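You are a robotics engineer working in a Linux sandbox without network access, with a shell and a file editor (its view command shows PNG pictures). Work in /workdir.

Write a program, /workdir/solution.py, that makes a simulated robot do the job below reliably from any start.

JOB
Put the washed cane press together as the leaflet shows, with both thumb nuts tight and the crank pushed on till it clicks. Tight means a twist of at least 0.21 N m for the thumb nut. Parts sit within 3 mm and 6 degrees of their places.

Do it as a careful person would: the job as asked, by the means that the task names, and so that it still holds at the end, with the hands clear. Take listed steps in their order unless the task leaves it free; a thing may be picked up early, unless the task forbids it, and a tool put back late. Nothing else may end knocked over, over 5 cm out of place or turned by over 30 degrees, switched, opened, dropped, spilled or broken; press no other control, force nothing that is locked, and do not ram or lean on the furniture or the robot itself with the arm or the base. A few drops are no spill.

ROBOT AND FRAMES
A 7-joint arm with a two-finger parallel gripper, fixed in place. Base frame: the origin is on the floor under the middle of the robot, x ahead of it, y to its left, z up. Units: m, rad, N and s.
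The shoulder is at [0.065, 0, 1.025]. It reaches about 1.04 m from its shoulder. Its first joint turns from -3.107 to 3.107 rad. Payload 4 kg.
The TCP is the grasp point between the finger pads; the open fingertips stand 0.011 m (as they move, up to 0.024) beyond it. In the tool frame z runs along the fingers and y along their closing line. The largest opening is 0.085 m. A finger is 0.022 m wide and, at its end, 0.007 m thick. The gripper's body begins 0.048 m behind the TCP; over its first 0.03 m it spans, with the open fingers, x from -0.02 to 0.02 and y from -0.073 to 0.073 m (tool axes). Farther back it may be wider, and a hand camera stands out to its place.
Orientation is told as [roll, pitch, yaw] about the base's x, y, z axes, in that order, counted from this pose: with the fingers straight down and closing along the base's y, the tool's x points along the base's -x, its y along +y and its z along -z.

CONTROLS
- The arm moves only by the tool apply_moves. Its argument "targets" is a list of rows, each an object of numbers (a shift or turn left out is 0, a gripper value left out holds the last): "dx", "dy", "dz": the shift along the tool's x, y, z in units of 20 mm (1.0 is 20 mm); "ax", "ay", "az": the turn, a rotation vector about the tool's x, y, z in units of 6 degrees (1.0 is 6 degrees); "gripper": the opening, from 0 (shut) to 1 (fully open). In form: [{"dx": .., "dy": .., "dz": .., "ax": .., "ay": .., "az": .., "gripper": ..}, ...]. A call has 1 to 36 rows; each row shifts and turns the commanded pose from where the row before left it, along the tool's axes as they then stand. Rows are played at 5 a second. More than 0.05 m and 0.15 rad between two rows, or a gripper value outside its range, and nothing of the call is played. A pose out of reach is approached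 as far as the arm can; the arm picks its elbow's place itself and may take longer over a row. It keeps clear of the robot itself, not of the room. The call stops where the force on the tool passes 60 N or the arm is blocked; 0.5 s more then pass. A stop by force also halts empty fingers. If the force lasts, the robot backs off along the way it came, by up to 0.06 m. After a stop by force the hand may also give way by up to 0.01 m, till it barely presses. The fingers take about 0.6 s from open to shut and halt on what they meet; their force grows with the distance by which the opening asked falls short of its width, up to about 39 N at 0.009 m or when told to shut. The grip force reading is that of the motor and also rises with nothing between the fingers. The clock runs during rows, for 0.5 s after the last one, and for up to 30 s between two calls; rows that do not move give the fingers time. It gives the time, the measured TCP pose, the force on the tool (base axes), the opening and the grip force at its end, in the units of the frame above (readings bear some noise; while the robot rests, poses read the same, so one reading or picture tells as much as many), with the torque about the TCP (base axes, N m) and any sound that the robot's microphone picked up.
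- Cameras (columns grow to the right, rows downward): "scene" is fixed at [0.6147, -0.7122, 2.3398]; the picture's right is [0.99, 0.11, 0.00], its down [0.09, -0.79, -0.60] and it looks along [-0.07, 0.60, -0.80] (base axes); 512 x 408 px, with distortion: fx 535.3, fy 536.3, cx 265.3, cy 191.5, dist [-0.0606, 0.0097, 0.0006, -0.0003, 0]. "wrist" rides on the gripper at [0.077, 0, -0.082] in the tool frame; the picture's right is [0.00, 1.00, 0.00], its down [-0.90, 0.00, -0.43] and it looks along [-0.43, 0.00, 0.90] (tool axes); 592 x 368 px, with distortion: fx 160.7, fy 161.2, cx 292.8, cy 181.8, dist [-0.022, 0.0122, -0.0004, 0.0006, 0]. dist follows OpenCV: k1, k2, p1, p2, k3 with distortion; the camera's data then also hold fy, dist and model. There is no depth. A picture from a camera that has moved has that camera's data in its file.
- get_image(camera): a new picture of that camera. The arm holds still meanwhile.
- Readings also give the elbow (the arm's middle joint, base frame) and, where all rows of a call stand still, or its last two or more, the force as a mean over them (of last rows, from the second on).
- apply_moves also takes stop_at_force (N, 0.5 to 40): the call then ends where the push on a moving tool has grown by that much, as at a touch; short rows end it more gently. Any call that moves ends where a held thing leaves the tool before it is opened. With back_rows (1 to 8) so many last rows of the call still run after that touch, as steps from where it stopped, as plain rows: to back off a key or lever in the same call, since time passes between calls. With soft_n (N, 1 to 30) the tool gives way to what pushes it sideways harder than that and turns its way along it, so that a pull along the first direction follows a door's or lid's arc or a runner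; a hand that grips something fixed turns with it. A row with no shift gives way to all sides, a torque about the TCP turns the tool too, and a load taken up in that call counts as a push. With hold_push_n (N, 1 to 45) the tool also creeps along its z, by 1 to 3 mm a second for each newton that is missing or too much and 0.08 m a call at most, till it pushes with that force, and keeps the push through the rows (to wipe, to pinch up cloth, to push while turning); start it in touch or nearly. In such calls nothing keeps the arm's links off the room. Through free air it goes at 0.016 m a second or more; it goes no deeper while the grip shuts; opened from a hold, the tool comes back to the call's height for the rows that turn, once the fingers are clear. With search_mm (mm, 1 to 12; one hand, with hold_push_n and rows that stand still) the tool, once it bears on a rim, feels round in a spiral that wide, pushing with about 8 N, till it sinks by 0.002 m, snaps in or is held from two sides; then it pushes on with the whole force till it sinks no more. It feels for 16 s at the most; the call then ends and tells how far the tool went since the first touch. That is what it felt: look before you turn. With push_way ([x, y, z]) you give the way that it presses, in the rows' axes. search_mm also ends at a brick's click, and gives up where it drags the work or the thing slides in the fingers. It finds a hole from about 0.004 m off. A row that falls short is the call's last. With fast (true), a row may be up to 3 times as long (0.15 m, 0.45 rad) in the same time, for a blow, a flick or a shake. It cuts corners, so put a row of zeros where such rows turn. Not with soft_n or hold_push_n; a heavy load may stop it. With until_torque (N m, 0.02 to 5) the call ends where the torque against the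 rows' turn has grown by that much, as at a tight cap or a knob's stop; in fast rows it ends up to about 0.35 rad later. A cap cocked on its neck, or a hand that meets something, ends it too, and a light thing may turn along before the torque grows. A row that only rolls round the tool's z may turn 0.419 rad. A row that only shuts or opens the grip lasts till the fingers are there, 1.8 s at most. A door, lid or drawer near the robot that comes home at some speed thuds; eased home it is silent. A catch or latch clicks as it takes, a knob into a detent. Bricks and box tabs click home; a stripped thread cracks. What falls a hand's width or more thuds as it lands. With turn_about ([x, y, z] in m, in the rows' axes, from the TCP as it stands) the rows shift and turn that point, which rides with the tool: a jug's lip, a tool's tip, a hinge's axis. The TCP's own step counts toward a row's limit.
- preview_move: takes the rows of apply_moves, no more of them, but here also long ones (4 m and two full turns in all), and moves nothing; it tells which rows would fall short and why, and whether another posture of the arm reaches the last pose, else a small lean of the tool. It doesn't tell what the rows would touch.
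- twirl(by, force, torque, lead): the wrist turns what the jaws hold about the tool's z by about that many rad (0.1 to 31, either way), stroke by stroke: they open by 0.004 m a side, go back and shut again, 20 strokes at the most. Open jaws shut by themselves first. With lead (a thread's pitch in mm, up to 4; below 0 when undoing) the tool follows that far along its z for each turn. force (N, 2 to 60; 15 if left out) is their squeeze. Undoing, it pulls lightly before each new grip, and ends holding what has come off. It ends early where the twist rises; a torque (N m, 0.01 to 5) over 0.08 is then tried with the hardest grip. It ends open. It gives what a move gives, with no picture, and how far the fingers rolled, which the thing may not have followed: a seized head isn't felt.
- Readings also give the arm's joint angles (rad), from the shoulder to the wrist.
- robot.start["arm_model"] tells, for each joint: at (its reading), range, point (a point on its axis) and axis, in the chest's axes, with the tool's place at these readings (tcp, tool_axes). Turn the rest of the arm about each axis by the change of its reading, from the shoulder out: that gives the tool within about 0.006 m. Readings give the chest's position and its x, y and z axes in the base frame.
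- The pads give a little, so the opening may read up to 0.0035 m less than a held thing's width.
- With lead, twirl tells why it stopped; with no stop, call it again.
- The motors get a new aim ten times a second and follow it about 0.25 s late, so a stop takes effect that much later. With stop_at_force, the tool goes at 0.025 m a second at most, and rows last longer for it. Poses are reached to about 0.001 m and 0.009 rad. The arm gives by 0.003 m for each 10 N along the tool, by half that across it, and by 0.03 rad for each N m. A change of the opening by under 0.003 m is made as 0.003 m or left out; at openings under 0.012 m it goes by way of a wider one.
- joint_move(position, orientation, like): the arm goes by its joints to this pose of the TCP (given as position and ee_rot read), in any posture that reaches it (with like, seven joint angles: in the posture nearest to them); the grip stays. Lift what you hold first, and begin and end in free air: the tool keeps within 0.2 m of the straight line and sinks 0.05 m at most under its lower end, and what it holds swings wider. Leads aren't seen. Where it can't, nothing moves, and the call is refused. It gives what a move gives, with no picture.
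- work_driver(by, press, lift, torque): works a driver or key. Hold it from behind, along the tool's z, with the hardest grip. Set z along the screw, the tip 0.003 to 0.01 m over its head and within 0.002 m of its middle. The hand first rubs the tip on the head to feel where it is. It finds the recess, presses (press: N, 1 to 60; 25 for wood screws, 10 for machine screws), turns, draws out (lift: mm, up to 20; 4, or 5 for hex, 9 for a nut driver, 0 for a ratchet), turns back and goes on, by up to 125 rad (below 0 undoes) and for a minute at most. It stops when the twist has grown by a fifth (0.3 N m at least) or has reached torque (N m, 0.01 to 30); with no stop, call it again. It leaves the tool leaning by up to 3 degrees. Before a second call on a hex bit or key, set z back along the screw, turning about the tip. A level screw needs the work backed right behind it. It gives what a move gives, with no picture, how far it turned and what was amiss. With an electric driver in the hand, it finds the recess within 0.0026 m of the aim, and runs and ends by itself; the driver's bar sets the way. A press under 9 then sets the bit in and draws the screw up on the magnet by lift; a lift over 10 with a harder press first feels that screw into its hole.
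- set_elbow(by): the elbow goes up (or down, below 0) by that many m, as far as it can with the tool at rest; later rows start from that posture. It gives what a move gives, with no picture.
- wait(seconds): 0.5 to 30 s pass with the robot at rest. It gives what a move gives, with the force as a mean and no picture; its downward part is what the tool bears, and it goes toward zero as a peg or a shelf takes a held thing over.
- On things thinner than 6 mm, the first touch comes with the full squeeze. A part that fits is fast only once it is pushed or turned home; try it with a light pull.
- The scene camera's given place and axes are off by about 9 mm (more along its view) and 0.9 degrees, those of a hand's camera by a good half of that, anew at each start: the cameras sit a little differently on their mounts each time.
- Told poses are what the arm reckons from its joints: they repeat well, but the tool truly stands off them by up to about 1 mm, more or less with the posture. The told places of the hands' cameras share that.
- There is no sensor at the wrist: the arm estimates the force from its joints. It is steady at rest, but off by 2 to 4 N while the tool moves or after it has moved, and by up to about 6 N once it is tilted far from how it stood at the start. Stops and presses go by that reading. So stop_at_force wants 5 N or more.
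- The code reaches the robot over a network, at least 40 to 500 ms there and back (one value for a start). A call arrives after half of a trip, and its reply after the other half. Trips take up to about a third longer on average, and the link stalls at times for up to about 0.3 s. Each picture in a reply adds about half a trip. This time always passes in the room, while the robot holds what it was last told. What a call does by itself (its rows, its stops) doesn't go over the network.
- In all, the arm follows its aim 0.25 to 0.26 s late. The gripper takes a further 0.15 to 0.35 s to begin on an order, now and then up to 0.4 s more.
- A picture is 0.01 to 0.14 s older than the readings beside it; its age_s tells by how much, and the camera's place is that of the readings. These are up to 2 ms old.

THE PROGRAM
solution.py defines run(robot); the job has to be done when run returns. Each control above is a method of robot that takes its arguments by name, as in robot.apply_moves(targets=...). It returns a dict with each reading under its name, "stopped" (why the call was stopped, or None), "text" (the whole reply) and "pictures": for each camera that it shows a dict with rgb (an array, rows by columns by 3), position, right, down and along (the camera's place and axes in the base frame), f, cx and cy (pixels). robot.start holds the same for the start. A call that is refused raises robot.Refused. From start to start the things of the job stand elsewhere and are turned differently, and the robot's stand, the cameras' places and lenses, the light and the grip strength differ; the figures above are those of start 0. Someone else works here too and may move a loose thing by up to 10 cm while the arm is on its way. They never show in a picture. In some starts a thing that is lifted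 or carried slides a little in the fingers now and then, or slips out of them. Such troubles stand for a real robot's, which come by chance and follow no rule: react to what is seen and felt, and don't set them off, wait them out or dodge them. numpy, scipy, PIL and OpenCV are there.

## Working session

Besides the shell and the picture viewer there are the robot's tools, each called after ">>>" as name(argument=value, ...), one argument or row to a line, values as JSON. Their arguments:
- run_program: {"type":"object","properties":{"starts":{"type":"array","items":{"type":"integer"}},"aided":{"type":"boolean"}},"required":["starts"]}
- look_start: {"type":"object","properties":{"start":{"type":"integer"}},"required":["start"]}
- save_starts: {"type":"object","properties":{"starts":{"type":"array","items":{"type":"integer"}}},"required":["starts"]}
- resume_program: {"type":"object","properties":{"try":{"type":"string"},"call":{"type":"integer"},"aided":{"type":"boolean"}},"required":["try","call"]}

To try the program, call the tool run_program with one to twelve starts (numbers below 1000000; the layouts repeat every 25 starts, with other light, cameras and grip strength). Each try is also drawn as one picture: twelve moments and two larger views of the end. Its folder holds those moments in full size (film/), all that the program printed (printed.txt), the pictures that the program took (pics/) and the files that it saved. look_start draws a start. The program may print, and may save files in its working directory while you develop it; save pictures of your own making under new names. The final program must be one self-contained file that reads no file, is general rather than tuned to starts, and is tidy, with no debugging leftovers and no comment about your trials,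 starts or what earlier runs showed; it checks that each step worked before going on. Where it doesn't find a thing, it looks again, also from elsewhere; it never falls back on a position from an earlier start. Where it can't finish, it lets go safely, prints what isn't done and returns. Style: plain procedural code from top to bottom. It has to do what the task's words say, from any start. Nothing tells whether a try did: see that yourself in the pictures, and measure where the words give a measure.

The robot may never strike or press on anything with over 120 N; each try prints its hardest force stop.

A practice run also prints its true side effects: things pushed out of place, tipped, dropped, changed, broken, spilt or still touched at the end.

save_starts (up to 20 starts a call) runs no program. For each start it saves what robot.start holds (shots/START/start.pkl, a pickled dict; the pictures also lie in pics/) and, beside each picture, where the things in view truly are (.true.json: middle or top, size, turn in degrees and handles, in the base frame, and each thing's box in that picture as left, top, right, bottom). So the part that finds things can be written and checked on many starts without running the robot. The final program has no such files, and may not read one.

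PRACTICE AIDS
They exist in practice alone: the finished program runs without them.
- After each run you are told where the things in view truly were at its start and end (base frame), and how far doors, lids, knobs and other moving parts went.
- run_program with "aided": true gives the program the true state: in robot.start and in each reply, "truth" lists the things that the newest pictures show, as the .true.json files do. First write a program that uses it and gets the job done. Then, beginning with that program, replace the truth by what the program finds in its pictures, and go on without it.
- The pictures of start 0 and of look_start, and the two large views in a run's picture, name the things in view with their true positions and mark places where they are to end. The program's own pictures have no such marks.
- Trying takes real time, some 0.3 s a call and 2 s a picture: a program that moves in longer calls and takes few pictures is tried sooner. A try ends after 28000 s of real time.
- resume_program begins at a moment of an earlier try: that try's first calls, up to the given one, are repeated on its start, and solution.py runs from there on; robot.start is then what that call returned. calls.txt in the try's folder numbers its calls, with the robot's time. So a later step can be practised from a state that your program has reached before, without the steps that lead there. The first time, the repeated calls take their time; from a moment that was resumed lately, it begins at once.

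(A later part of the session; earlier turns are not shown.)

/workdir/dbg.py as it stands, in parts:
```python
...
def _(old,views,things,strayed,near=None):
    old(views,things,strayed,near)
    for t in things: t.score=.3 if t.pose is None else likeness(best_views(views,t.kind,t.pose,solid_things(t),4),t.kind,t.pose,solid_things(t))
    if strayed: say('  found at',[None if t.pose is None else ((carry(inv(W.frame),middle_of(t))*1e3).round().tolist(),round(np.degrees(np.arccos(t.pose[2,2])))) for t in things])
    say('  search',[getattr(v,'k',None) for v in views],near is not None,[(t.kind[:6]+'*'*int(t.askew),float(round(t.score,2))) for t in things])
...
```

```bash
cd /workdir && wc -l src/* && cat src/a_shapes.py src/b_hand.py
```

```text
  185 src/a_shapes.py
   40 src/b_hand.py
  222 src/c_vision.py
  153 src/d_arm.py
  201 src/e_find.py
  291 src/f_plan.py
  360 src/g_work.py
  293 src/h_job.py
 1745 total
"""Puts the cane press together in the leaflet's order.

Every thing is a set of convex solids. Its pose comes from fitting the edges of these solids to the hand
camera's pictures; the same solids serve to plan grips and paths that touch nothing else.
Poses are 4 x 4 matrices in m. The press frame's axes: x to the crank side, y to the back, z up from the table.
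"""
from functools import lru_cache
from itertools import product
from types import SimpleNamespace

import cv2
import numpy as np
from numpy.linalg import inv, norm
from scipy.spatial import ConvexHull
from scipy.spatial.transform import Rotation

MM = 0.001
PI = np.pi
X, Y, Z = np.eye(3)
W = SimpleNamespace()       # what is known of the robot and the table at present


# ---------------------------------------------------------------- poses and solids

def pose(point=(0, 0, 0), turn=(0, 0, 0)):
    """A pose from a point and a rotation vector or matrix."""
    T = np.eye(4)
    T[:3, 3] = point
    T[:3, :3] = turn if np.ndim(turn) == 2 else Rotation.from_rotvec(turn).as_matrix()
    return T


def spin(turn):
    return pose(turn=turn)


def carry(T, points):
    return np.asarray(points) @ T[:3, :3].T + T[:3, 3]


def turn_of(T):
    return Rotation.from_matrix(T[:3, :3]).as_rotvec()


def apart(A, B):
    """Distance and angle between two poses."""
    return norm(A[:3, 3] - B[:3, 3]), norm(turn_of(inv(A) @ B))


def nudged(T, step, about):
    """T shifted by step[:3] and turned by step[3:] about a point, all in the outer axes."""
    return pose(about + step[:3], step[3:]) @ pose(-about) @ T


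def box(x0, x1, y0, y1, z0, z1):
    return np.array(list(product((x0, x1), (y0, y1), (z0, z1))), float)


def lathe(axis, profile, centre=(0, 0), sides=28):
    """A solid of revolution about an axis (0, 1, 2) from (height, radius) pairs."""
    turns = np.arange(sides) * 2 * PI / sides
    points = [(h, centre[0] + r * np.cos(t), centre[1] + r * np.sin(t)) for h, r in profile for t in turns]
    return np.roll(points, axis, axis=1)


def hexagon(profile, roll):
    return carry(spin(roll * X), lathe(0, profile, sides=6))


def tray(x, y, height, wall):
    return [box(-x, x, -y, y, 0, 3), box(-x, wall - x, -y, y, 3, height), box(x - wall, x, -y, y, 3, height),
            box(wall - x, x - wall, -y, wall - y, 3, height), box(wall - x, x - wall, y - wall, y, 3, height)]


def depths(model, points):
    """How far each point lies outside each solid (negative inside)."""
    return np.maximum.reduceat(points @ model.planes[:, :3].T + model.planes[:, 3], model.first, axis=1)


def make_model(solids_mm, spacing=2.0):
    """Face planes of the solids, and points along their free edges with direction and the two face normals."""
    solids = [np.asarray(s, float) * MM for s in solids_mm]
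    planes, first, edges = [], [], []
    for k, corners in enumerate(solids):
        hull = ConvexHull(corners)
        first.append(len(planes))
        planes += list(np.unique(hull.equations.round(7), axis=0))
        for i, side in product(range(len(hull.simplices)), range(3)):
            j = hull.neighbors[i, side]
            if j > i and hull.equations[i, :3] @ hull.equations[j, :3] < 0.9999:
                ends = corners[np.delete(hull.simplices[i], side)]
                edges.append((k, ends[0], ends[1] - ends[0], hull.equations[[i, j], :3]))
    owner, start, stretch, normals = (np.array(column) for column in zip(*edges))
    corners = np.vstack(solids)
    model = SimpleNamespace(solids=solids, corners=corners, planes=np.array(planes), first=np.array(first),
                            middle=(corners.min(0) + corners.max(0)) / 2, half=np.ptp(corners, axis=0) / 2)
    model.radius = norm(corners - model.middle, axis=1).max()
    length = norm(stretch, axis=1)
    count = np.maximum(1, np.round(length / (spacing * MM)).astype(int))
    e = np.repeat(np.arange(len(edges)), count)
    points = start[e] + stretch[e] * np.concatenate([(np.arange(n) + 0.5) / n for n in count])[:, None]
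    along, normals = stretch[e] / length[e, None], normals[e]
    free = np.ones(len(points), bool)
    for k in (0, 1):
        beyond = np.cross(along, normals[:, k])
        beyond *= np.sign((beyond * normals[:, 1 - k]).sum(1))[:, None]
        outside = depths(model, points + 2e-4 * beyond - 1e-4 * normals[:, k])
        outside[np.arange(len(points)), owner[e]] = 1
        free &= outside.min(1) > 0
    model.points, model.along, model.normals = points[free], along[free], normals[free]
    model.length = (length / count)[e][free]
    model.sharp = (model.normals[:, 0] * model.normals[:, 1]).sum(1) < 0.8
    return model


def gap(first, A, second, B):
    """About how far two models stand apart at the poses A and B; below zero they overlap."""
    least = 0.03
    for model, other, T in ((first, second, inv(A) @ B), (second, first, inv(B) @ A)):
        points = carry(T, other.points)
        points = points[(np.abs(points - model.middle) < model.half + least).all(1)]
        least = depths(model, points).min(initial=least)
    return least


def is_hidden(model, eye, points):
    """Whether the solids block the line from the eye to each point (model axes)."""
    height = model.planes[:, :3] @ eye + model.planes[:, 3] + 5e-5
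    slope = (points - eye) @ model.planes[:, :3].T
    slope[np.abs(slope) < 1e-12] = 1e-12
    meet = -height / slope
    enter = np.maximum.reduceat(np.where(slope < 0, meet, 0), model.first, axis=1)
    leave = np.minimum.reduceat(np.where(slope > 0, meet, 1), model.first, axis=1)
    return (np.maximum(enter, 0) < np.minimum(leave, 1)).any(1)


# ---------------------------------------------------------------- the press and its parts (sizes in mm)

BASE_TOP, SLOT_FOOT, CHEEK_TOP, STUD_TOP = 10, 107, 198, 223
STUDS = [(55, 28), (-55, -28)]


def frame_solids():
    solids = [box(-85, 85, -130, 75, 0, BASE_TOP), box(-30, 30, -119, -115, BASE_TOP, BASE_TOP + 4.5),
              box(-30, 30, 58, 62, BASE_TOP, BASE_TOP + 4.5)]
    post = [(8.6, SLOT_FOOT), (42, SLOT_FOOT), (42, CHEEK_TOP), (11.5, CHEEK_TOP), (8.6, CHEEK_TOP - 5)]
    for side in (1, -1):
        solids.append(box(49 * side, 61 * side, -42, 42, BASE_TOP, SLOT_FOOT))
        solids += [[(x * side, y * end, z) for x in (49, 61) for y, z in post] for end in (1, -1)]
    return solids + [lathe(2, [(CHEEK_TOP, 3.7), (STUD_TOP, 3.7)], stud, 12) for stud in STUDS]


def roller_solids(shaft_end):
    return [lathe(0, [(-40.4, 24), (40.4, 24)]), lathe(0, [(-47.6, 10.2), (47.6, 10.2)], sides=16),
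            lathe(0, [(-68, 8), (shaft_end, 8)], sides=16)]


def block_solids():
    flange = [(11.4, 4), (11.4, 33), (8.5, 33), (7.6, 29.6), (7.6, 7.4), (8.5, 4)]
    core = [(7, 0), (8.2, 1.7), (8.2, 35.3), (7, 37)]
    return [[(x * side, y, z) for y in (-14, 14) for x, z in flange] for side in (1, -1)] + [
        [(x, y * side, z) for x in (-7.6, 7.6) for side in (1, -1) for y, z in core]]


MODELS = {
    "frame": make_model(frame_solids(), 3),
    "pan": make_model(tray(46.3, 85, 31.6, 2.6) + [box(-43.7, 43.7, -30, -27.7, 3, 21)], 3),
    "strainer": make_model(tray(42.2, 25, 22.6, 2.8) + [box(-10.7, 10.7, -3, 3, 3, 52)]),
    "drive roller": make_model(roller_solids(76) + [hexagon([(76, 7.6), (91, 7.6), (95, 4.95)], PI / 2)], 2),
    "block": make_model(block_solids(), 1.5),
    "pressure roller": make_model(roller_solids(68), 2.5),
    "yoke": make_model([box(-70, 70, -42, 42, 0, 7.5), box(-21.5, 21.5, -7, 7, 7.5, 32.3),
                        box(50, 60, -7.3, 7.3, -22, 0), box(-60, -50, -7.3, 7.3, -22, 0)]
                       + [lathe(2, [(7.5, 5), (7.7, 5)], stud, 16) for stud in STUDS], 2.5),
    "nut": make_model([lathe(2, [(5.2, 15.5), (18.2, 15.5)], sides=24), lathe(2, [(0, 9), (5.2, 9)], sides=16),
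                       lathe(2, [(18.2, 3.9), (18.4, 3.9)], sides=12)], 1.5),
    "crank": make_model([lathe(0, [(0, 13), (28, 13)], sides=24), box(20.4, 26.8, 0, 90, -7, 7),
                         lathe(0, [(26.8, 9), (34, 12.6), (92.4, 12.6), (98, 8.3)], (82, 0), 20),
                         hexagon([(-0.3, 7.85), (0, 7.85)], 0)]),
    "leaflet": make_model([[(x, y, z) for x in (-210, 210) for y, z in ((-95, 0), (-91, 0), (46, 265), (50, 265))],
                           [(x, y, z) for x in (-150, 150) for y, z in ((-88, 0), (96, 0), (30, 220))]], 8),
    "cradle": make_model([box(-50, 50, -85, 85, 0, 9)] + [box(x - 4, x + 4, y - 3, y + 3, 9, 18)
                                                        for x in (-30, 30) for y in (-69, -26, 26, 69)], 4),
    "yoke rest": make_model([box(-35, 35, -45, 45, 0, 6), box(-35, 35, -34, -26, 6, 24), box(-35, 35, 26, 34, 6, 24)], 3),
}


# ---------------------------------------------------------------- the hand (tool axes, mm)

FULL_OPEN, PAD_HALF = 0.085, 0.011


def tip_of(opening):
    """How far the fingertips stand beyond the TCP; they swing on links."""
    return np.sqrt(0.0571 ** 2 - (opening / 2 - 0.0049) ** 2) - 0.0325


@lru_cache
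def hand_model(opening, whole=True):
    """The fingers and the gripper's body; if whole, also the palm, the cameras and the wrist."""
    half, tip = opening / 2 / MM, tip_of(opening) / MM
    solids = []
    for s in (1, -1):
        solids.append(box(-11, 11, s * half, s * (half + 7.5), tip - 38, tip))
        solids.append([(x, s * y, z) for x in (-11, 11) for y, z in
                       ((half + 7, tip - 6), (half + 12, tip - 12), (half + 15, tip - 38), (half + 7, tip - 38))])
        solids.append([(x, s * y, z) for x in (-19.5, 19.5) for y, z in
                       ((half + 2, tip - 39), (half + 14, tip - 37), (half + 31, tip - 58), (half / 3 + 59, -78),
                        (45, -100), (8, -100), (8, -82), (half + 2, tip - 48))])
    solids += [box(-31, 31, -38, 38, -100, -68), lathe(2, [(-145, 39), (-88, 39)], sides=12)]
    if whole:
        solids += [box(-11, 11, -20, 20, -68, -46.5), box(30, 100, -15, 15, -112, -80), box(30, 80, -46, 46, -168, -138),
                   box(-60, -30, -15, 15, -140, -95), lathe(2, [(-360, 46), (-145, 46)], sides=12)]
    return make_model(solids, 4 if whole else 50)


def pad_model():
    """The edges of the two open finger pads that show clearly in the hand camera."""
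    model = make_model([box(-10.5, 9.1, s * 45.3, s * 50.7, -25.1, 10.2) for s in (1, -1)]
                       + [box(-10.5, 8.7, s * 42.55, s * 45.3, -25.1, 10.2) for s in (1, -1)], 1)
    x, y, z = model.points.T / MM
    clear = np.where(np.abs(y) > 45.2, x > 9, (np.abs(y) < 42.6) & (x < 8.5) & (z > -24.6))
    for field in ("points", "along", "normals", "length", "sharp"):
        setattr(model, field, getattr(model, field)[clear])
    return model
```

```bash
cd /workdir && sed -i 's/round(np.degrees(np.arccos(t.pose\[2,2\])))/round(np.degrees(np.arccos(np.clip(t.pose[2,2],-1,1))))/' dbg.py && cp -r src src_v8 && python build.py && python t45.py && cp solution.py final_v8.py && cat src/c_vision.py src/d_arm.py
```

```text
unused globals ['run']
attrs never read []
long lines []
1746 lines


# ---------------------------------------------------------------- pictures

OPPONENT = np.array([[0.58, 0.58, 0.58], [1.4, -1.4, 0], [0.8, 0.8, -1.6]], np.float32)


def make_view(picture, tool=None, opening=None):
    """A picture with its camera's data; tool and opening are given for the hand camera."""
    axes = Rotation.from_matrix(np.column_stack([picture["right"], picture["down"], picture["along"]]))
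    told = pose(picture["position"], axes.as_matrix())
    rgb = cv2.GaussianBlur(np.asarray(picture["rgb"], np.float32), (0, 0), 0.6)
    view = SimpleNamespace(rgb=rgb, camera=told, tool=tool, opening=opening, hand=[],
                           focal=np.array([picture["f"], picture.get("fy", picture["f"])]),
                           centre=np.array([picture["cx"], picture["cy"]]),
                           dist=np.array(picture.get("dist", np.zeros(5)), float))
    if tool is not None:
        view.camera = tool @ W.mount
        view.hand = [(hand_model(round(opening, 3), False), tool)]
    balance(view)
    return view


def balance(view):
    """Takes the camera's colour cast and brightness out of a picture, by the table's grey once that is known."""
    grey = usual_grey(view.rgb)
    if view.tool is not None and W.grey is not None:
        grey = W.grey * min(grey.mean() / W.grey.mean(), 1.12)
    view.balanced = view.rgb / grey
    view.contrast = (view.balanced * 150) @ OPPONENT.T
    view.colours, view.field = {}, None


def usual_grey(rgb):
    """The middle of the picture's dull, fairly bright pixels."""
    spots = rgb[::3, ::3].reshape(-1, 3) + 1
    spots = spots[spots.min(1) > 0.8 * np.median(spots.min(1))]
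    grey = np.median(spots, axis=0)
    for _ in range(3):
        tint = np.ptp(spots / grey, axis=1) / (spots / grey).mean(1)
        grey = np.median(spots[tint <= np.median(tint)], axis=0)
    return grey.astype(np.float32)


def ramp(value, low, high):
    return np.clip((value - low) / (high - low), 0, 1)


def colour_map(view, colour):
    """How well each pixel has this colour, from 0 to 1."""
    if colour not in view.colours:
        r, g, b = np.moveaxis(view.balanced, 2, 0) + 0.03
        top, low = np.maximum(np.maximum(r, g), b), np.minimum(np.minimum(r, g), b)
        strength = (top - low) / top
        hue = (g - b) / np.maximum(r - b, 0.02)
        warm = ramp(strength, 0.2, 0.35) * ramp(r / top, 0.9, 0.98)
        glint = ramp(strength, 0.12, 0.24) * ramp(r / top, 0.9, 0.96) * ramp(hue, 0.66, 0.76) * ramp(top, 1.1, 1.3)
        view.colours[colour] = {
            "green": lambda: ramp(g / np.maximum(r, b), 1.08, 1.2),
            "red": lambda: warm * ramp(hue, 0.24, 0.14) * ramp(r / g, 1.4, 1.7),
            "brown": lambda: warm * ramp(hue, 0.08, 0.16) * ramp(hue, 0.5, 0.4),
            "wood": lambda: warm * ramp(hue, 0.33, 0.43) * ramp(hue, 0.72, 0.62),
            "brass": lambda: np.maximum(warm * ramp(hue, 0.5, 0.6) * ramp(strength, 0.42, 0.58), glint),
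            "black": lambda: ramp(top, 0.68, 0.5) * ramp(strength, 0.35, 0.2),
            "steel": lambda: ramp(top, 0.3, 0.5) * ramp(strength, 0.3, 0.18),
        }[colour]().astype(np.float32)
    return view.colours[colour]


def pixels(view, points, camera=None):
    seen = carry(inv(view.camera if camera is None else camera), points)
    depth = np.maximum(seen[..., 2], 1e-3)
    x, y = seen[..., 0] / depth, seen[..., 1] / depth
    k1, k2, p1, p2, k3 = view.dist
    r = np.minimum(x * x + y * y, 6)
    gain = 1 + r * (k1 + r * (k2 + r * k3))
    return np.stack([x * gain + 2 * p1 * x * y + p2 * (r + 2 * x * x),
                     y * gain + p1 * (r + 2 * y * y) + 2 * p2 * x * y], -1) * view.focal + view.centre


def sample(image, spots):
    spots = np.clip(spots, -1e4, 1e4).astype(np.float32)
    return cv2.remap(image, spots[..., 0], spots[..., 1], cv2.INTER_LINEAR, borderMode=cv2.BORDER_REPLICATE)


def in_sight(view, points, blockers):
    """Which points lie inside the picture with neither the hand nor a blocker in front of them."""
    spots = pixels(view, points)
    shown = ((spots > 3) & (spots < np.array(view.rgb.shape[1::-1]) - 4)).all(1)
    shown &= (points - view.camera[:3, 3]) @ view.camera[:3, 2] > 0.01
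    for model, T in view.hand + list(blockers):
        if shown.any():
            back = inv(T)
            shown[shown] = ~is_hidden(model, carry(back, view.camera[:3, 3]), carry(back, points[shown]))
    return shown


def outline(view, model, T, blockers=()):
    """The edge points that show: in model axes, in the picture, their normals there, and their weights."""
    eye = carry(inv(T), view.camera[:3, 3])
    facing = (model.normals * (eye - model.points)[:, None]).sum(2) > 0
    shown = np.flatnonzero((facing[:, 0] != facing[:, 1]) | (facing[:, 0] & model.sharp))
    shown = shown[in_sight(view, carry(T, model.points[shown]), [(model, T), *blockers])]
    points = model.points[shown]
    spots = pixels(view, carry(T, points))
    stretch = pixels(view, carry(T, points + model.along[shown] * model.length[shown, None])) - spots
    size = norm(stretch, axis=1) + 1e-9
    return points, spots, stretch[:, ::-1] * [1, -1] / size[:, None], np.minimum(size, 4)


def edges_near(view, spots, normals, reach):
    """For each spot the offset along its normal to the likeliest edge, and that edge's clearness."""
    steps = np.arange(-np.ceil(2 * reach) - 2, np.ceil(2 * reach) + 3) / 2
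    across = spots[:, None] + steps[:, None] * normals[:, None]
    along = (normals[:, ::-1] * [1, -1])[:, None]
    profile = sum(sample(view.contrast, across + k * along) for k in (-1.2, 0, 1.2)) / 3
    slope = norm(profile[:, 2:] - profile[:, :-2], axis=2)
    left, mid, right = slope[:, :-2], slope[:, 1:-1], slope[:, 2:]
    peak = (mid >= left) & (mid > right)
    offset = np.where(peak, steps[2:-2] + 0.25 * (left - right) / np.minimum(left - 2 * mid + right, -1e-6), 0)
    clear = peak * mid ** 2 / (mid ** 2 + 80)
    best = (np.sqrt(mid) * clear * np.exp(-2 * (offset / reach) ** 2)).argmax(1)
    rows = np.arange(len(spots))
    return offset[rows, best], clear[rows, best]


def fit_edges(sights_at, slack, reaches):
    """Least squares of model edges on picture edges.

    sights_at(x) lists (view, camera pose, model, model pose, blockers) for the unknowns x, which start at zero
    and are expected to stay within about slack. Returns x.
    """
    x = np.zeros(len(slack))
    free = np.flatnonzero(slack)
    stiffness = 1 / np.square(np.asarray(slack)[free])
    for reach in reaches:
        marks = []
        for view, camera, model, T, blockers in sights_at(x):
            view.camera = camera
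            points, spots, normals, weights = outline(view, model, T, blockers)
            offsets, clear = edges_near(view, spots, normals, reach) if len(points) else (weights, weights)
            marks.append((points, spots + normals * offsets[:, None], normals, weights * clear))

        def misses(at):
            return np.concatenate([((pixels(view, carry(T, points), camera) - spots) * normals).sum(1)
                                   for (view, camera, _, T, _), (points, spots, normals, _) in zip(sights_at(at), marks)])

        miss = misses(x)
        slopes = np.column_stack([(misses(x + 1e-5 * np.eye(len(x))[k]) - miss) / 1e-5 for k in free])
        weights = np.concatenate([mark[3] for mark in marks]) / 4
        step = np.zeros(len(free))
        for _ in range(5):
            trust = slopes.T * (weights / (1 + ((miss + slopes @ step) / (0.25 * reach)) ** 2))
            step = -np.linalg.solve(trust @ slopes + np.diag(stiffness), trust @ miss + stiffness * x[free])
        x[free] += step
    return x


def edge_support(views, model, T, blockers=()):
    """The share of the outline that lies on an edge in the pictures, and the outline's length in pixels."""
    found = total = 0
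    for view in views:
        points, spots, normals, weights = outline(view, model, T, blockers)
        if len(points):
            offsets, clear = edges_near(view, spots, normals, 2.5)
            found += (weights * clear * np.exp(-offsets ** 2)).sum()
            total += weights.sum()
    return found / max(total, 20), total


def refine(views, model, T, slack, blockers=(), reaches=(3, 2, 1.5, 1.5), axes=np.eye(3), about=None):
    """The pose near T that fits best. slack: expected shifts and turns along and about the given axes."""
    about = carry(T, model.middle) if about is None else about

    def moved(x):
        return nudged(T, np.concatenate([axes @ x[:3], axes @ x[3:]]), about)

    def sights_at(x):
        at = moved(x)
        return [(view, view.camera, model, at, blockers) for view in views]

    return moved(fit_edges(sights_at, slack, reaches))


def edge_field(contrast, blur):
    """Edge directions as doubled angles, so that both sides of a line count alike and clutter cancels."""
    smooth = cv2.GaussianBlur(contrast, (0, 0), blur)
    gx, gy = (cv2.Sobel(smooth, cv2.CV_32F, *order) * blur / 4 for order in ((1, 0), (0, 1)))
    xx, yy, xy = (gx * gx).sum(2), (gy * gy).sum(2), (gx * gy).sum(2)
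    return np.dstack([xx - yy, 2 * xy]) / (xx + yy + 60)[..., None]


def slide(views, model, T, shifts, blockers=()):
    """How well the outline would lie on edges after each of these small shifts."""
    score, total = np.zeros(len(shifts)), 0
    for view in views:
        points, _, normals, weights = outline(view, model, T, blockers)
        if len(points):
            if view.field is None:
                view.field = edge_field(view.contrast, 0.7)
            some = slice(None, None, 1 + len(points) // 120)
            doubled = np.column_stack([normals[:, 0] ** 2 - normals[:, 1] ** 2, 2 * normals[:, 0] * normals[:, 1]])
            field = sample(view.field, pixels(view, carry(T, points[some]) + shifts[:, None]))
            score += (field * doubled[some]).sum(2) @ weights[some] * weights.sum() / weights[some].sum()
            total += weights.sum()
    return score / max(total, 20)


def shift_grid(span, step, first=X, second=Y):
    steps = np.arange(-round(span / step), round(span / step) + 1) * step
    return np.array([a * first + b * second for a, b in product(steps, steps)])


def best_fit(views, model, starts, shifts, slack, blockers=(), keep=3, **how):
    """Slides the model from each start pose, refines the most promising and returns the best supported."""
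    tried = []
    for T in starts:
        score = slide(views, model, T, shifts, blockers)
        tried.append((score.max(), pose(shifts[score.argmax()]) @ T))
    tried.sort(key=lambda pair: -pair[0])
    fits = [refine(views, model, T, slack, blockers, **how) for _, T in tried[:keep]]
    return max(fits, key=lambda T: edge_support(views, model, T, blockers)[0])


# ---------------------------------------------------------------- the arm

SHOULDER = np.array([0.06, 0, 1.025])
UPPER_ARM, FOREARM, WRIST, LONGEST = 0.4208, 0.3143, 0.3095, 0.728
DOWN = np.diag([-1.0, 1, -1])
FLIP = np.diag([-1.0, -1, 1])


class Setback(Exception):
    """A move that did not work out, and may work when tried afresh."""


class NoWay(Setback):
    """A move that was not begun, since no free way was found for it."""


class Unseen(Setback):
    """A search of the whole table that found nothing."""


def bearing(point):
    return np.arctan2(point[1] - SHOULDER[1], point[0] - SHOULDER[0])


def heading(angle):
    return np.array([np.cos(angle), np.sin(angle), 0])


def upright(point, yaw):
    """The tool pointing down, with its camera on the side that yaw points to."""
    return pose(point, Rotation.from_rotvec((yaw + PI) * Z).as_matrix() @ DOWN)


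def posture(T):
    """Joint angles that reach T with the elbow straight up, or None."""
    wrist = T[:3, 3] - WRIST * T[:3, 2] - SHOULDER
    out = np.hypot(wrist[0], wrist[1])
    span = np.hypot(out, wrist[2])
    if not 0.25 < span < LONGEST or out < 0.14:
        return None
    swing = np.arctan2(wrist[1], wrist[0])
    elbow = np.arccos((span ** 2 - UPPER_ARM ** 2 - FOREARM ** 2) / (2 * UPPER_ARM * FOREARM))
    lift = np.arctan2(out, wrist[2]) - np.arctan2(FOREARM * np.sin(elbow), UPPER_ARM + FOREARM * np.cos(elbow))
    ahead, cos, sin = heading(swing), np.cos(lift + elbow), np.sin(lift + elbow)
    rest = np.array([cos * ahead - sin * Z, [-ahead[1], ahead[0], 0], sin * ahead + cos * Z]) @ T[:3, :3] @ FLIP
    side = 1 if rest[0, 2] > 0 else -1
    twist, roll = np.arctan2(side * rest[1, 2], side * rest[0, 2]), np.arctan2(side * rest[2, 1], -side * rest[2, 0])
    bend = side * np.arccos(np.clip(rest[2, 2], -1, 1))
    return np.array([swing, lift, 0, elbow, -twist, bend, -roll]) if abs(bend) < 1.99 and abs(roll) < 2.97 else None


def tool_at(joints):
    T = pose(SHOULDER, joints[0] * Z) @ spin(joints[1] * Y) @ pose(UPPER_ARM * Z, -joints[2] * Z)
    T = T @ spin(joints[3] * Y) @ pose(FOREARM * Z, -joints[4] * Z) @ spin(joints[5] * Y)
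    return T @ pose(WRIST * Z, -joints[6] * Z) @ spin(FLIP)


def within_reach(T):
    """T, drawn toward the shoulder's axis as far as the arm's length and the wrist's bend ask."""
    inward = -heading(bearing(T[:3, 3] - WRIST * T[:3, 2]))
    drawn = T.copy()
    for _ in range(70):
        if posture(drawn) is not None:
            return drawn
        drawn[:3, 3] += 0.004 * inward
    return T


def note(reply):
    W.reply = reply
    W.tool = pose(reply["position"], Rotation.from_euler("xyz", reply["ee_rot"]).as_matrix() @ DOWN)
    W.opening = reply["opening"]
    W.knocks += "passed its limit" in str(reply["stopped"])
    W.clicked |= any(sound in str(reply.get("heard")) for sound in ("click", "snap"))
    if W.held and (W.opening < 0.5 * W.grip.width or "left the tool" in str(reply["stopped"])):
        thing, W.held = W.held, None
        thing.pose, thing.lost_at = None, carry(W.tool @ W.in_hand, MODELS[thing.kind].middle)
        raise Setback(f"the {thing.kind} left the fingers")
    return reply


def between(A, B, share):
    return pose(A[:3, 3] + share * (B[:3, 3] - A[:3, 3]), A[:3, :3]) @ spin(share * turn_of(inv(A) @ B))


def line(A, B, step, turn=0.12):
    """Evenly spaced poses after A, up to B."""
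    distance, angle = apart(A, B)
    count = int(np.ceil(max(distance / step, angle / turn, 1)))
    return [between(A, B, (k + 1) / count) for k in range(count)]


def play(poses, **options):
    """Moves the tool through the poses; tells whether it got to the end."""
    rows, poses = [], [step for A, B in zip([W.tool] + poses, poses) for step in line(A, B, 0.045, 0.14)]
    for A, B in zip([W.tool] + poses, poses):
        step = inv(A) @ B
        values = [*step[:3, 3] / 0.02, *turn_of(step) / np.radians(6)]
        rows.append(dict(zip(("dx", "dy", "dz", "ax", "ay", "az"), map(float, values))))
    for k in range(0, len(rows), 36):
        if note(W.robot.apply_moves(targets=rows[k:k + 36], **options))["stopped"]:
            return False
    return True


def move(poses):
    """Moves through free air."""
    if not play(poses):
        raise Setback(W.reply["stopped"])


def go(goal, step=0.03):
    move(line(W.tool, goal, step))


def set_fingers(opening):
    rows = [{"gripper": float(np.clip(opening / FULL_OPEN, 0, 1))}] + [{"dz": 0.0}] * 3
    return note(W.robot.apply_moves(targets=rows))


def swing_to(T):
    """Goes to T by the joints; where the robot finds no way of its own, row by row along the same arc."""
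    angles, joints = Rotation.from_matrix(T[:3, :3] @ DOWN).as_euler("xyz"), posture(T)
    try:
        reply = note(W.robot.joint_move(position=T[:3, 3].tolist(), orientation=angles.tolist(), like=joints.tolist()))
        if reply["stopped"]:
            raise Setback(reply["stopped"])
    except W.robot.Refused:
        way = [W.tool] + [tool_at(q) for q in np.linspace(W.reply["joint angles"], joints, 12)[1:-1]] + [T]
        move([step for A, B in zip(way, way[1:]) for step in line(A, B, 0.03)])
        go(T)


def settle(goal):
    """Goes to a nearby pose in free air and takes out what the arm falls short by."""
    for _ in range(3):
        go(goal, 0.01)
        distance, angle = apart(W.tool, goal)
        if distance < 0.0006 and angle < 0.006:
            return


def press(way, force, rows=3, **options):
    """Pushes along a direction (base axes) with a steady force."""
    return note(W.robot.apply_moves(targets=[{"dz": 0.0}] * rows, hold_push_n=force,
                                    push_way=(way @ W.tool[:3, :3]).tolist(), **options))


def look():
    note(W.robot.wait(seconds=0.5))
    return make_view(W.robot.get_image(camera="wrist")["pictures"]["wrist"], W.tool, W.opening)
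```

```bash
cd /workdir && cat src/e_find.py src/f_plan.py
```

```text
# ---------------------------------------------------------------- finding things on the table

CELL = 0.004
GRID = np.moveaxis(np.mgrid[-0.25:1.0:CELL, -0.9:1.0:CELL], 0, -1)
LEVEL = np.zeros(3)


def looks(colour, solids, falls=(), lies=(LEVEL,), lift=0.0):
    """How a thing shows: its colour and the solids that have it, the turns in which it may lie after a fall,
    those in which it is laid out, and how high its usual support is."""
    return SimpleNamespace(colour=colour, solids=solids, lies=lies, rests=(*lies, *falls), lift=lift)


LOOKS = {
    "yoke": looks("green", [0], (PI * X, (PI - 0.615) * X), (LEVEL, 0.565 * X, -0.565 * X)),
    "strainer": looks("red", [0, 1, 2, 3, 4], (PI / 2 * X, PI / 2 * Y)),
    "crank": looks("brown", [2], (PI * X,)),
    "pan": looks("steel", [0]),
    "pressure roller": looks("black", [0], lift=0.009),
    "drive roller": looks("steel", [0], lift=0.009),
    "block": looks("brass", [0, 1, 2], (PI / 2 * X, PI / 2 * Y)),
    "nut": looks("black", [0], (PI * X, PI / 2 * X)),
    "cradle": looks("wood", [0]),
    "yoke rest": looks("wood", [0]),
    "frame": looks("green", [0]),
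    "leaflet": looks("steel", [0]),
}


def yawed(model, T, angle):
    return nudged(T, np.r_[0, 0, 0, 0, 0, angle], carry(T, model.middle))


def period_of(model, T):
    """The yaw after which a thing that lies so looks the same again; zero if it is round."""
    for angle, period in ((0.5, 0), (PI, PI)):
        if depths(model, carry(inv(T) @ yawed(model, T, angle), model.points[::3])).min(1).max() < 0.003:
            return period
    return 2 * PI


def lying(kind, turn, spot=(0, 0), yaw=0.0):
    """The pose of a thing that lies on the table, turned so, with its middle over the spot."""
    model, T = MODELS[kind], spin(yaw * Z) @ spin(turn)
    foot = carry(T, model.corners)[:, 2].min()
    return pose([*(spot - carry(T, model.middle)[:2]), W.table - foot]) @ T


def top_view(views, height, blockers):
    """The pictures laid out on a level plane, averaged over those that show each spot."""
    points = np.dstack([GRID, np.full(GRID.shape[:2], height)])
    coarse = cv2.resize(points, None, fx=1 / 3, fy=1 / 3)
    total, weights = 1e-3, 1e-3
    for view in views:
        shown = in_sight(view, coarse.reshape(-1, 3), blockers).reshape(coarse.shape[:2]).astype(np.float32)
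        shown = cv2.resize(cv2.erode(shown, np.ones((3, 3))), points.shape[1::-1])
        weight = (shown / np.square(points - view.camera[:3, 3]).sum(2) ** 2)[..., None]
        total, weights = total + weight * sample(view.balanced, pixels(view, points)), weights + weight
    balanced = (total / weights).astype(np.float32)
    return SimpleNamespace(balanced=balanced, colours={}, field=edge_field(150 * balanced @ OPPONENT.T, 0.8))


def footprint(solids, T, origin, shape):
    """The cells that the solids cover, seen from above; origin is the place of the first cell."""
    mask = np.zeros(shape, np.uint8)
    for corners in solids:
        spots = (carry(T, corners)[:, :2] - origin)[:, ::-1] / CELL * 16
        cv2.fillConvexPoly(mask, cv2.convexHull(spots.round().astype(np.int32)), 255, cv2.LINE_AA, 4)
    return mask.astype(np.float32) / 255


def likely_spots(top, kind, turn, allowed, count):
    """The poses at which the thing's colour and outline match the top view best."""
    model, shows = MODELS[kind], LOOKS[kind]
    half = int(model.radius / CELL) + 4
    yaws = np.arange(0, max(period_of(model, spin(turn)) - 0.01, 0.01), min(0.008 / model.radius, 0.3))
    scores = []
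    for yaw in yaws:
        patch = (lying(kind, turn, yaw=yaw), -half * CELL, (2 * half + 1,) * 2)
        whole, tinted = footprint(model.solids, *patch), footprint([model.solids[k] for k in shows.solids], *patch)
        edges = edge_field(np.dstack([whole * 200] * 3), 0.8)
        colours = tinted / tinted.sum()
        if shows.colour != "steel":
            ring = cv2.dilate(whole, np.ones((7, 7))) - cv2.dilate(whole, np.ones((3, 3)))
            colours -= 0.7 * ring / ring.sum()
        scores.append(cv2.filter2D(colour_map(top, shows.colour), -1, colours) + 1.5 * sum(
            cv2.filter2D(top.field[..., k], -1, edges[..., k]) for k in (0, 1)) / norm(edges, axis=2).sum())
    best, which, found = np.max(scores, 0) * allowed, np.argmax(scores, 0), []
    for _ in range(count):
        cell = np.unravel_index(best.argmax(), best.shape)
        found.append(lying(kind, turn, GRID[cell], yaws[which[cell]]))
        best[norm(GRID - GRID[cell], axis=2) < max(0.02, 0.4 * model.radius)] = 0
    return found


@lru_cache
def other_solids(kind):
    """Models of those solids of a thing that need not have its colour."""
    return [make_model([corners / MM], 50) for k, corners in enumerate(MODELS[kind].solids) if k not in LOOKS[kind].solids]


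def colour_fill(views, kind, T, blockers):
    """How well the thing's inside has its colour in the pictures."""
    shows, blockers = LOOKS[kind], [*blockers, *((model, T) for model in other_solids(kind))]
    mixer, inside = np.random.default_rng(0), []
    for corners in (MODELS[kind].solids[k] for k in shows.solids):
        inside.append(0.2 * corners.mean(0) + 0.8 * mixer.dirichlet([1.5 / len(corners)] * len(corners), 60) @ corners)
    points = carry(T, np.vstack(inside))
    values = [sample(colour_map(view, shows.colour), pixels(view, points)[None])[0][in_sight(view, points, blockers)]
              for view in views]
    return np.concatenate(values + [[0]]).mean()


def likeness(views, kind, T, blockers=()):
    return edge_support(views, MODELS[kind], T, blockers)[0] * (0.3 + 0.7 * colour_fill(views, kind, T, blockers))


def is_shown(view, kind, T, blockers):
    """Whether a picture has the thing at this pose; glare may take its colour, but not its outline."""
    return edge_support([view], MODELS[kind], T, blockers)[0] > 0.45 or likeness([view], kind, T, blockers) > 0.28


def best_views(views, kind, T, blockers, count):
    points = carry(T, MODELS[kind].points[::5])
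    return sorted(views, key=lambda view: -in_sight(view, points, blockers).mean() ** 2
                  / norm(points.mean(0) - view.camera[:3, 3]))[:count]


def fit_near(views, kind, T, blockers, askew, span=0.01, twist=0.12):
    """The best pose of a lying thing near T; also tried end for end, where only details tell its ends apart.
    One that is askew may lie on something else, at any height and tilt."""
    model = MODELS[kind]
    period = period_of(model, T)
    squarish = kind == "block"
    twists = np.arange(-7, 9) * PI / 16 if squarish else np.unique(np.arange(-2, 3) * twist)
    starts = [yawed(model, T, a + b) for a in twists for b in np.arange(0, period - 0.1, PI)] or [T]
    rise = 0.005 if askew else 0.003 if kind == "yoke" or LOOKS[kind].lift else 0.0007
    tilt = 0.1 if askew else 0.05 if kind == "yoke" else 0
    slack = [0.005, 0.005, rise, tilt, tilt, 0.15 * (period > 0)]
    return best_fit(views, model, starts, shift_grid(span, 0.0015), slack, blockers, 6 if squarish else 3)


def all_of(kind):
    return [thing for thing in W.things if thing.kind == kind]


def solid_things(*but):
    """Model and pose of all that stands on the table or in the press."""
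    return [(MODELS[thing.kind], thing.pose) for thing in W.things
            if thing.pose is not None and thing is not W.held and all(thing is not other for other in but)]


def middle_of(thing):
    return carry(thing.pose, MODELS[thing.kind].middle)


def is_something_else(thing, T):
    """Whether what shows at this pose is the other thing of its kind, or has been mistaken for it before."""
    known = thing.mistaken + [middle_of(other) for other in all_of(thing.kind) if other.pose is not None]
    return any(norm(carry(T, MODELS[thing.kind].middle) - middle) < 0.018 for middle in known)


def search(views, things, strayed, near=None):
    """Looks for these things in the pictures, anywhere in reach or only round a place, and sets their poses.
    Things that have strayed may have tipped over or landed on something."""
    tops = {}
    region = (norm(GRID - SHOULDER[:2], axis=2) < 0.95) & ((GRID - W.frame[:2, 3]) @ W.frame[:2, 1] > W.front + 0.005)
    region &= norm(GRID - W.frame[:2, 3], axis=2) < 0.75 if near is None else norm(GRID - near[:2], axis=2) < 0.18
    for thing in things:
        thing.pose = None
    for thing in things:
        kind, shows, blockers = thing.kind, LOOKS[thing.kind], solid_things()
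        height = 0.03 if MODELS[kind].half[2] > 0.0135 else 0.012
        if height not in tops:
            tops[height] = top_view(views, W.table + height, blockers)
        free = region.astype(np.float32)
        for other in W.things:
            colours = (shows.colour, LOOKS[other.kind].colour)
            rules_out = colours[0] == colours[1] if strayed else "wood" not in colours
            if rules_out and other.pose is not None and other is not W.held:
                free *= 1 - footprint(MODELS[other.kind].solids, other.pose, GRID[0, 0], free.shape)
        count = 10 if shows.colour == "steel" else 4      # steel is as grey as much else
        spots = [likely_spots(tops[height], kind, turn, free, count) for turn in (shows.rests if strayed else shows.lies)]
        supports = {(shows.lift, False), (0, False), (0.01, True)} if strayed else {(shows.lift, False)}
        bulk = solid_things(*(other for other in W.things if LOOKS[other.kind].colour == "wood"))
        best, found = 0.3, None
        for rank in zip(*spots):
            for T, (lift, askew) in product(rank, supports):
                clearest = best_views(views, kind, T, blockers, 4)
                T = fit_near(clearest, kind, pose(lift * Z) @ T, blockers, askew)
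                by_outline = edge_support(clearest, MODELS[kind], T, blockers)[0] - 0.27 if strayed else 0
                score = max(likeness(clearest, kind, T, blockers), by_outline) - 0.04 * askew
                if score > best and not is_something_else(thing, T):
                    if not strayed or clearance(MODELS[kind], [T], bulk) > -0.005:
                        best, found = score, T
                        thing.askew = askew or (strayed and clearance(MODELS[kind], [T], blockers) < 0)
            if best > 0.45:
                break
        thing.pose = found


# ---------------------------------------------------------------- grips and ways

def pinch(point, closing, width, bite, room=16, cost=0.0, way=-Z):
    """A place to hold a part (mm): the point between the pads, their closing line, the part's width there,
    how far beyond the point the fingers may reach along their way, and how much wider they open."""
    return SimpleNamespace(point=np.array(point) * MM, closing=closing, width=width * MM, bite=bite * MM,
                           opening=min((width + room) * MM, FULL_OPEN), cost=cost, way=way)


def altered(record, **changes):
    return SimpleNamespace(**{**vars(record), **changes})


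def roller_pinches():
    return [pinch((0, 0, 0), np.cos(a) * Y + np.sin(a) * Z, 48, 12 - 14 * abs(a), 14, abs(a),
                  np.sin(a) * Y - np.cos(a) * Z) for a in (0, 0.2, -0.2, 0.35, -0.35)]


def from_both_ends(pinches, middle):
    """The pinches, and the same from the other side of the level plane at this height (mm)."""
    return pinches + [altered(spot, point=spot.point + 2 * (middle * MM - spot.point[2]) * Z, way=Z) for spot in pinches]


def from_the_side(point, closing, width, bite):
    """Pinches for a part that has tipped over."""
    return [pinch(point, closing, width, bite, 14, 0.5, side * np.cross(closing, Z)) for side in (1, -1)]


PINCHES = {
    "pan": [pinch((0, -83.7, 22), Y, 2.7, 14, 22), pinch((0, -83.7, 22), Y, 2.7, 8, 16, 0.4),
            pinch((0, -28.8, 14), Y, 2.5, 8, 22, 1),
            pinch((45, 0, 22), X, 2.7, 14, 22, 1), pinch((-45, 0, 22), X, 2.7, 14, 22, 1)],
    "strainer": [pinch((0, 0, 44), Y, 6, 12), pinch((0, 0, 44), X, 22, 12, cost=0.1)]
    + from_the_side((0, 0, 40), X, 22, 10) + from_the_side((0, 0, 40), Y, 6, 10),
    "drive roller": roller_pinches(),
    "block": from_both_ends([pinch((0, 0, 27), X, 23, 7.5, 14), pinch((0, 0, 24), Y, 28, 8, 14, 1)], 18.5)
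    + from_the_side((0, 0, 18.5), X, 23, 8) + from_the_side((0, 0, 18.5), Y, 28, 8),
    "pressure roller": roller_pinches(),
    "yoke": [pinch((0, 0, 22), Y, 14, 11), pinch((0, 0, 22), X, 43, 11, cost=0.1)]
    + [pinch((0, 32 * side, 3.75), Z, 7.5, 12, 14, 1, -side * Y) for side in (1, -1)]
    + [pinch((55 * side, 0, -13), X, 10, 10, 14, 1, Z) for side in (1, -1)],
    "nut": from_both_ends([pinch((0, 0, 11), heading(k * PI / 6), 31.5, 7, 14) for k in range(6)], 9.5)
    + from_the_side((0, 0, 11), X, 31.5, 9),
    "crank": from_both_ends([pinch((x, 0, 0), Y, 26, 10.5, 14, 0.04 * (7 - x)) for x in (7, 5, 3, 1)]
                            + [pinch((x, 82, 0), Y, 25, 10, 14, 0.006 * x) for x in (50, 80)]
                            + [pinch((23.6, 45, 0), X, 6.4, 9, 16, 0.8)], 0),
}


@lru_cache
def grips_of(kind):
    """Each pinch with the camera on either side and with leans about the closing line; poses in the part's axes."""
    grips = []
    for spot, side, lean in product(PINCHES[kind], (1, -1), np.radians(np.arange(-48, 49, 6))):
        along = Rotation.from_rotvec(lean * spot.closing).apply(spot.way)
        axes = np.column_stack([np.cross(side * spot.closing, along), side * spot.closing, along])
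        depth = max((spot.bite - PAD_HALF * abs(np.sin(lean))) / np.cos(lean), 0.005)
        excess = depth * np.cos(lean) + PAD_HALF * abs(np.sin(lean)) - spot.bite
        aside = -excess / (axes[:, 0] @ spot.way) if lean else 0     # a leaning pad holds nearer to its lower corner
        tcp = spot.point + along * (depth - tip_of(spot.width)) + aside * axes[:, 0]
        grips.append(altered(spot, pose=pose(tcp, axes)))
    return grips


def lean_of(T):
    return np.arccos(np.clip(-T[2, 2], -1, 1))


def way_up(T, height):
    """Poses from T straight up to the height, drawn in where the arm's length asks."""
    rise = max(height - T[2, 3], 0)
    way = [within_reach(pose(h * Z) @ T) for h in np.linspace(0, rise, 2 + int(rise / 0.03))]
    crowding = 0.36 - norm(way[-1][:2, 3] - SHOULDER[:2])
    if crowding > 0:
        way += line(way[-1], pose(crowding * heading(bearing(way[-1][:3, 3]))) @ way[-1], 0.03)
    return way


def backed_off(T, distance, out=Z):
    """T moved in the plane of the pads, as nearly along the way out as that allows."""
    way = out - out @ T[:3, 1] * T[:3, 1]
    return within_reach(pose(distance * way / norm(way)) @ T)


def clearance(model, poses, obstacles):
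    """The least gap between a model at these poses and the obstacles or the table."""
    least = 0.03
    for T in poses:
        corners = carry(T, model.corners)
        least = min(least, corners[:, 2].min() - W.table + 0.002)
        for other, P in obstacles:
            others = carry(P, other.corners)
            if (corners.min(0) < others.max(0) + least).all() and (others.min(0) < corners.max(0) + least).all():
                least = min(least, gap(model, T, other, P))
        if least < 0:
            break
    return least


def strain(T):
    """How awkward a tool pose is for the arm; infinite where the arm can't work."""
    joints = posture(T) if lean_of(T) < 1.05 and abs(T[2, 1]) < 0.87 else None
    if joints is None or (T[:3, 3] - WRIST * T[:3, 2])[2] < W.table + 0.2:
        return np.inf
    outward = -T[:3, 2] @ heading(bearing(T[:3, 3]))
    return (lean_of(T) ** 2 + 2 * max(abs(joints[6]) - 2.4, 0) ** 2 + 2 * max(0.35 - abs(joints[5]), 0)
            + 2 * max(0.4 - joints[3], 0) + 0.02 * abs(joints[6]) + 2 * max(outward - 0.3, 0))


def place(T, entry=0.02, out=Z, seat=False):
    """Where a part lies or is to go, and how far and which way it moves straight to come free from there."""
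    return SimpleNamespace(pose=T, entry=entry, out=out, seat=seat)


def way_gap(spot, grip, kind, obstacles):
    """The least gap on the way up from a place, for the open hand and for the part that it lifts."""
    T, model, hand = spot.pose @ grip.pose, MODELS[kind], hand_model(grip.opening)
    free = pose((spot.entry + 0.005) * spot.out) @ T
    way = [T, backed_off(T, 0.015, spot.out)] + way_up(backed_off(T, 0.03, spot.out), W.table + 0.31)
    if any(posture(step) is None for step in way + [free]):
        return -1
    least = 0.03
    for solid, poses, against, allowance in (
            (hand, [T, backed_off(T, 0.015), backed_off(T, 0.03)], [(model, spot.pose)], 0.003),
            (hand_model(grip.width), [T], obstacles, 0), (hand, way, obstacles, 0),
            (model, [pose(h * Z) @ free @ inv(grip.pose) for h in (0.01, 0.03, 0.05)], obstacles, 0.003)):
        if least > 0:
            least = min(least, clearance(solid, poses, against) + allowance)
    return least


def cheapest_route(costs, seats):
    """The (place, grip) pairs that lead from place 0 to a seat in at most three moves; costs[place, grip]."""
    to_go, moves = np.where(seats, 0, np.inf), {}
    for _ in range(3):
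        arrivals = costs + to_go[:, None]
        totals = costs + arrivals.min(0) + 2
        for k in np.flatnonzero(totals.min(1) < to_go):
            grip = totals[k].argmin()
            to_go[k], moves[k] = totals[k, grip], (grip, arrivals[:, grip].argmin())
    route, k = [], 0
    while k in moves:
        grip, after = moves[k]
        route += [(k, grip), (after, grip)]
        k = after
    return route


def plan_move(thing, goals):
    """The easiest grip and the place to go next, on a route that ends at one of the goals that are seats."""
    obstacles, grips, places = solid_things(thing), grips_of(thing.kind), [place(thing.pose)] + goals
    costs = np.array([[grip.cost / 2 + strain(spot.pose @ grip.pose) for grip in grips] for spot in places])
    costs += [[1.5 * apart(spot.pose, thing.pose)[0]] for spot in places]
    seats, checked = np.array([spot.seat for spot in places]), set()
    if thing.kind == "crank":       # it can only be pushed on straight when held by the hub
        costs[np.ix_(seats, [grip.point[1] > 0 for grip in grips])] = np.inf
    while route := cheapest_route(costs, seats):
        fresh = [pair for pair in route if pair not in checked]
        if not fresh:
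            return grips[route[0][1]], places[route[1][0]]
        k, g = fresh[0]
        least = way_gap(places[k], grips[g], thing.kind, obstacles)
        costs[k, g] += 150 * max(0.006 - least, 0) if least > 0.001 else np.inf
        checked.add((k, g))


def parking_places(thing, turns=None):
    """Poses on free stretches of the table where a part can be put down: turned so, or else as it can rest."""
    hull = ConvexHull(W.known_table).equations
    spots = GRID[::5, ::5].reshape(-1, 2)
    spots = spots[(spots @ hull[:, :2].T + hull[:, 2]).max(1) < -0.04]
    spots = spots[(spots - W.frame[:2, 3]) @ W.frame[:2, 1] > W.front + 0.08]
    taken = np.vstack([carry(T, model.points[::4])[:, :2] for model, T in solid_things(thing)])
    room = np.array([norm(taken - spot, axis=1).min() for spot in spots]) - MODELS[thing.kind].radius
    merit = (np.minimum(room, 0.06) - 0.25 * np.abs(norm(spots - SHOULDER[:2], axis=1) - 0.5)
             - 0.1 * norm(spots - middle_of(thing)[:2], axis=1))
    places = []
    for _ in range(3):
        best = merit.argmax()
        if room[best] > 0.005:
            places += [place(lying(thing.kind, turn, spots[best], yaw))
                       for turn in turns or LOOKS[thing.kind].rests for yaw in np.arange(12) * PI / 6]
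        merit[norm(spots - spots[best], axis=1) < 0.12] = -1
    return places


def load():
    """Model and pose, in the tool's axes, of the hand and of what it holds."""
    return [(hand_model(round(W.opening, 3)), np.eye(4))] + ([(MODELS[W.held.kind], W.in_hand)] if W.held else [])


def room_along(way):
    """The least gap that the hand and what it holds keep from all else at these tool poses."""
    return min(clearance(model, [T @ P for T in way], solid_things()) for model, P in load())


def free_way_up(T, height):
    """The way straight up from T; where that would brush something, one that steps aside first."""
    straight = way_up(T, height)
    if room_along(straight[1:]) > 0:
        return straight
    asides = [within_reach(pose(0.05 * heading(k * PI / 4)) @ T) for k in range(8)]
    best = max((line(T, aside, 0.005) + way_up(aside, height)[1:] for aside in asides), key=room_along)
    return [T] + best if room_along(best) > 0.002 else straight


def travel(goal):
    """Up, across by the joints at a height that clears the press and the leaflet, and down to the goal."""
    corners = np.vstack([carry(T, model.corners) for model, T in load()])
    tall = [(MODELS[thing.kind], thing.pose) for thing in all_of("leaflet") if thing.pose is not None]
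    for height in W.table + np.arange(0.27, 0.5, 0.015):
        up, down = free_way_up(W.tool, height), free_way_up(goal, height)
        start, end = posture(up[-1]), posture(down[-1])
        if end is None:
            continue
        start = np.array(W.reply["joint angles"]) if start is None else start
        across = [tool_at(q) for q in np.linspace(start, end, 15)]
        if (min(carry(T, corners)[:, 2].min() for T in across) > W.table + 0.25
                and min(clearance(model, [T @ P for T in across], tall) for model, P in load()) > 0.025):
            break
    else:
        raise NoWay("there is no free way across")
    if len(up) > 2 or W.tool[2, 3] < height - 0.002:
        move(up[1:])
    swing_to(down[-1])
    if apart(down[-1], goal)[0] > 0.002:
        move(down[-2::-1])


def at_height(T, height):
    return within_reach(pose((height - T[2, 3]) * Z) @ T)


def least_height(T):
    """The TCP's height at which the load passes over the loose things, and the forearm over the press."""
    foot = min(carry(T @ P, model.corners)[:, 2].min() for model, P in load())
    return W.table + max(T[2, 3] - foot + 0.065, WRIST * T[2, 2] + 0.29)


def stops_round_press(goal, like):
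    """The tool's stops, held like this pose, on its way round the front of the press to where it goes in to the goal.
    For a goal on top that is the press's side, far from the table's edge."""
    now, then = carry(inv(W.frame), [W.tool[:3, 3], goal[:3, 3]])
    if now[2] > 0.2:
        return []
    first = np.arctan2(now[0], -now[1])
    last = np.arctan2(then[0], -then[1]) if then[2] < 0.15 else np.copysign(PI / 2, now[0] + then[0])
    corners = [angle for angle in np.array([-1, 1]) * np.sign(last - first) * PI / 4
               if (angle - first) * (last - angle) > 0 and abs(angle - first) > 0.35]
    stops = []
    for angle in corners + [last]:
        ray = np.array([np.sin(angle), -np.cos(angle)])
        spot = carry(W.frame, [*(ray / np.abs(ray).max() * [0.19, 0.16]), now[2]])
        swung = spin((bearing(spot) - bearing(like[:3, 3])) * Z) @ like
        stops.append(within_reach(pose(spot, swung[:3, :3])))
    return stops + [within_reach(pose(spot, goal[:3, :3]))]


def low_way(stops):
    """Poses through the stops along the joints' arcs, no higher than need be; None where there is no such way."""
    if any(posture(stop) is None for stop in stops):
        return None
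    ends = [(T[:2, 3], room_along([at_height(T, max(T[2, 3], least_height(T)))])) for T in (stops[0], stops[-1])]
    arc, heights = [], [stops[0][2, 3]]
    for A, B in zip(stops, stops[1:]):
        count = 1 + int(max(apart(A, B)[0] / 0.027, np.abs(posture(B) - posture(A)).max() / 0.11))
        for T in map(tool_at, np.linspace(posture(A), posture(B), count + 1)[1:]):
            margin = min(0.02, *(0.8 * room + 0.2 * norm(T[:2, 3] - spot) for spot, room in ends))
            height = max(heights[-1], least_height(T), B[2, 3])
            while room_along([at_height(T, height)]) < margin and height < W.table + 0.4:
                height += 0.015
            arc.append(T)
            heights.append(height)
    way = [stops[0]] + [at_height(*pair) for pair in zip([stops[0]] + arc, heights[1:] + heights[-1:])] + [stops[-1]]
    way = [T for A, B in zip(way, way[1:]) for T in line(A, B, 0.03)]
    joints = [W.reply["joint angles"]] + [posture(T) for T in way]
    smooth = all(q is not None for q in joints) and np.abs(np.diff(joints, axis=0)).max() < 0.4
    return way if smooth and room_along(way) > 0.001 else None


def bring(goal):
    """Brings the held part to just short of its place, low over the table so that it can't fall far."""
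    T = within_reach(pose((goal.entry + 0.015) * goal.out) @ goal.pose @ inv(W.in_hand))
    routes = [stops_round_press(T, like) for like in (W.tool, T)] + ([] if goal.seat else [[]])
    ways = list(filter(None, (low_way([W.tool, *stops, T]) for stops in routes)))
    if ways:
        move(min(ways, key=lambda way: sum((step[2, 3] - W.table) ** 3 for step in way)))
    else:
        travel(T)
```

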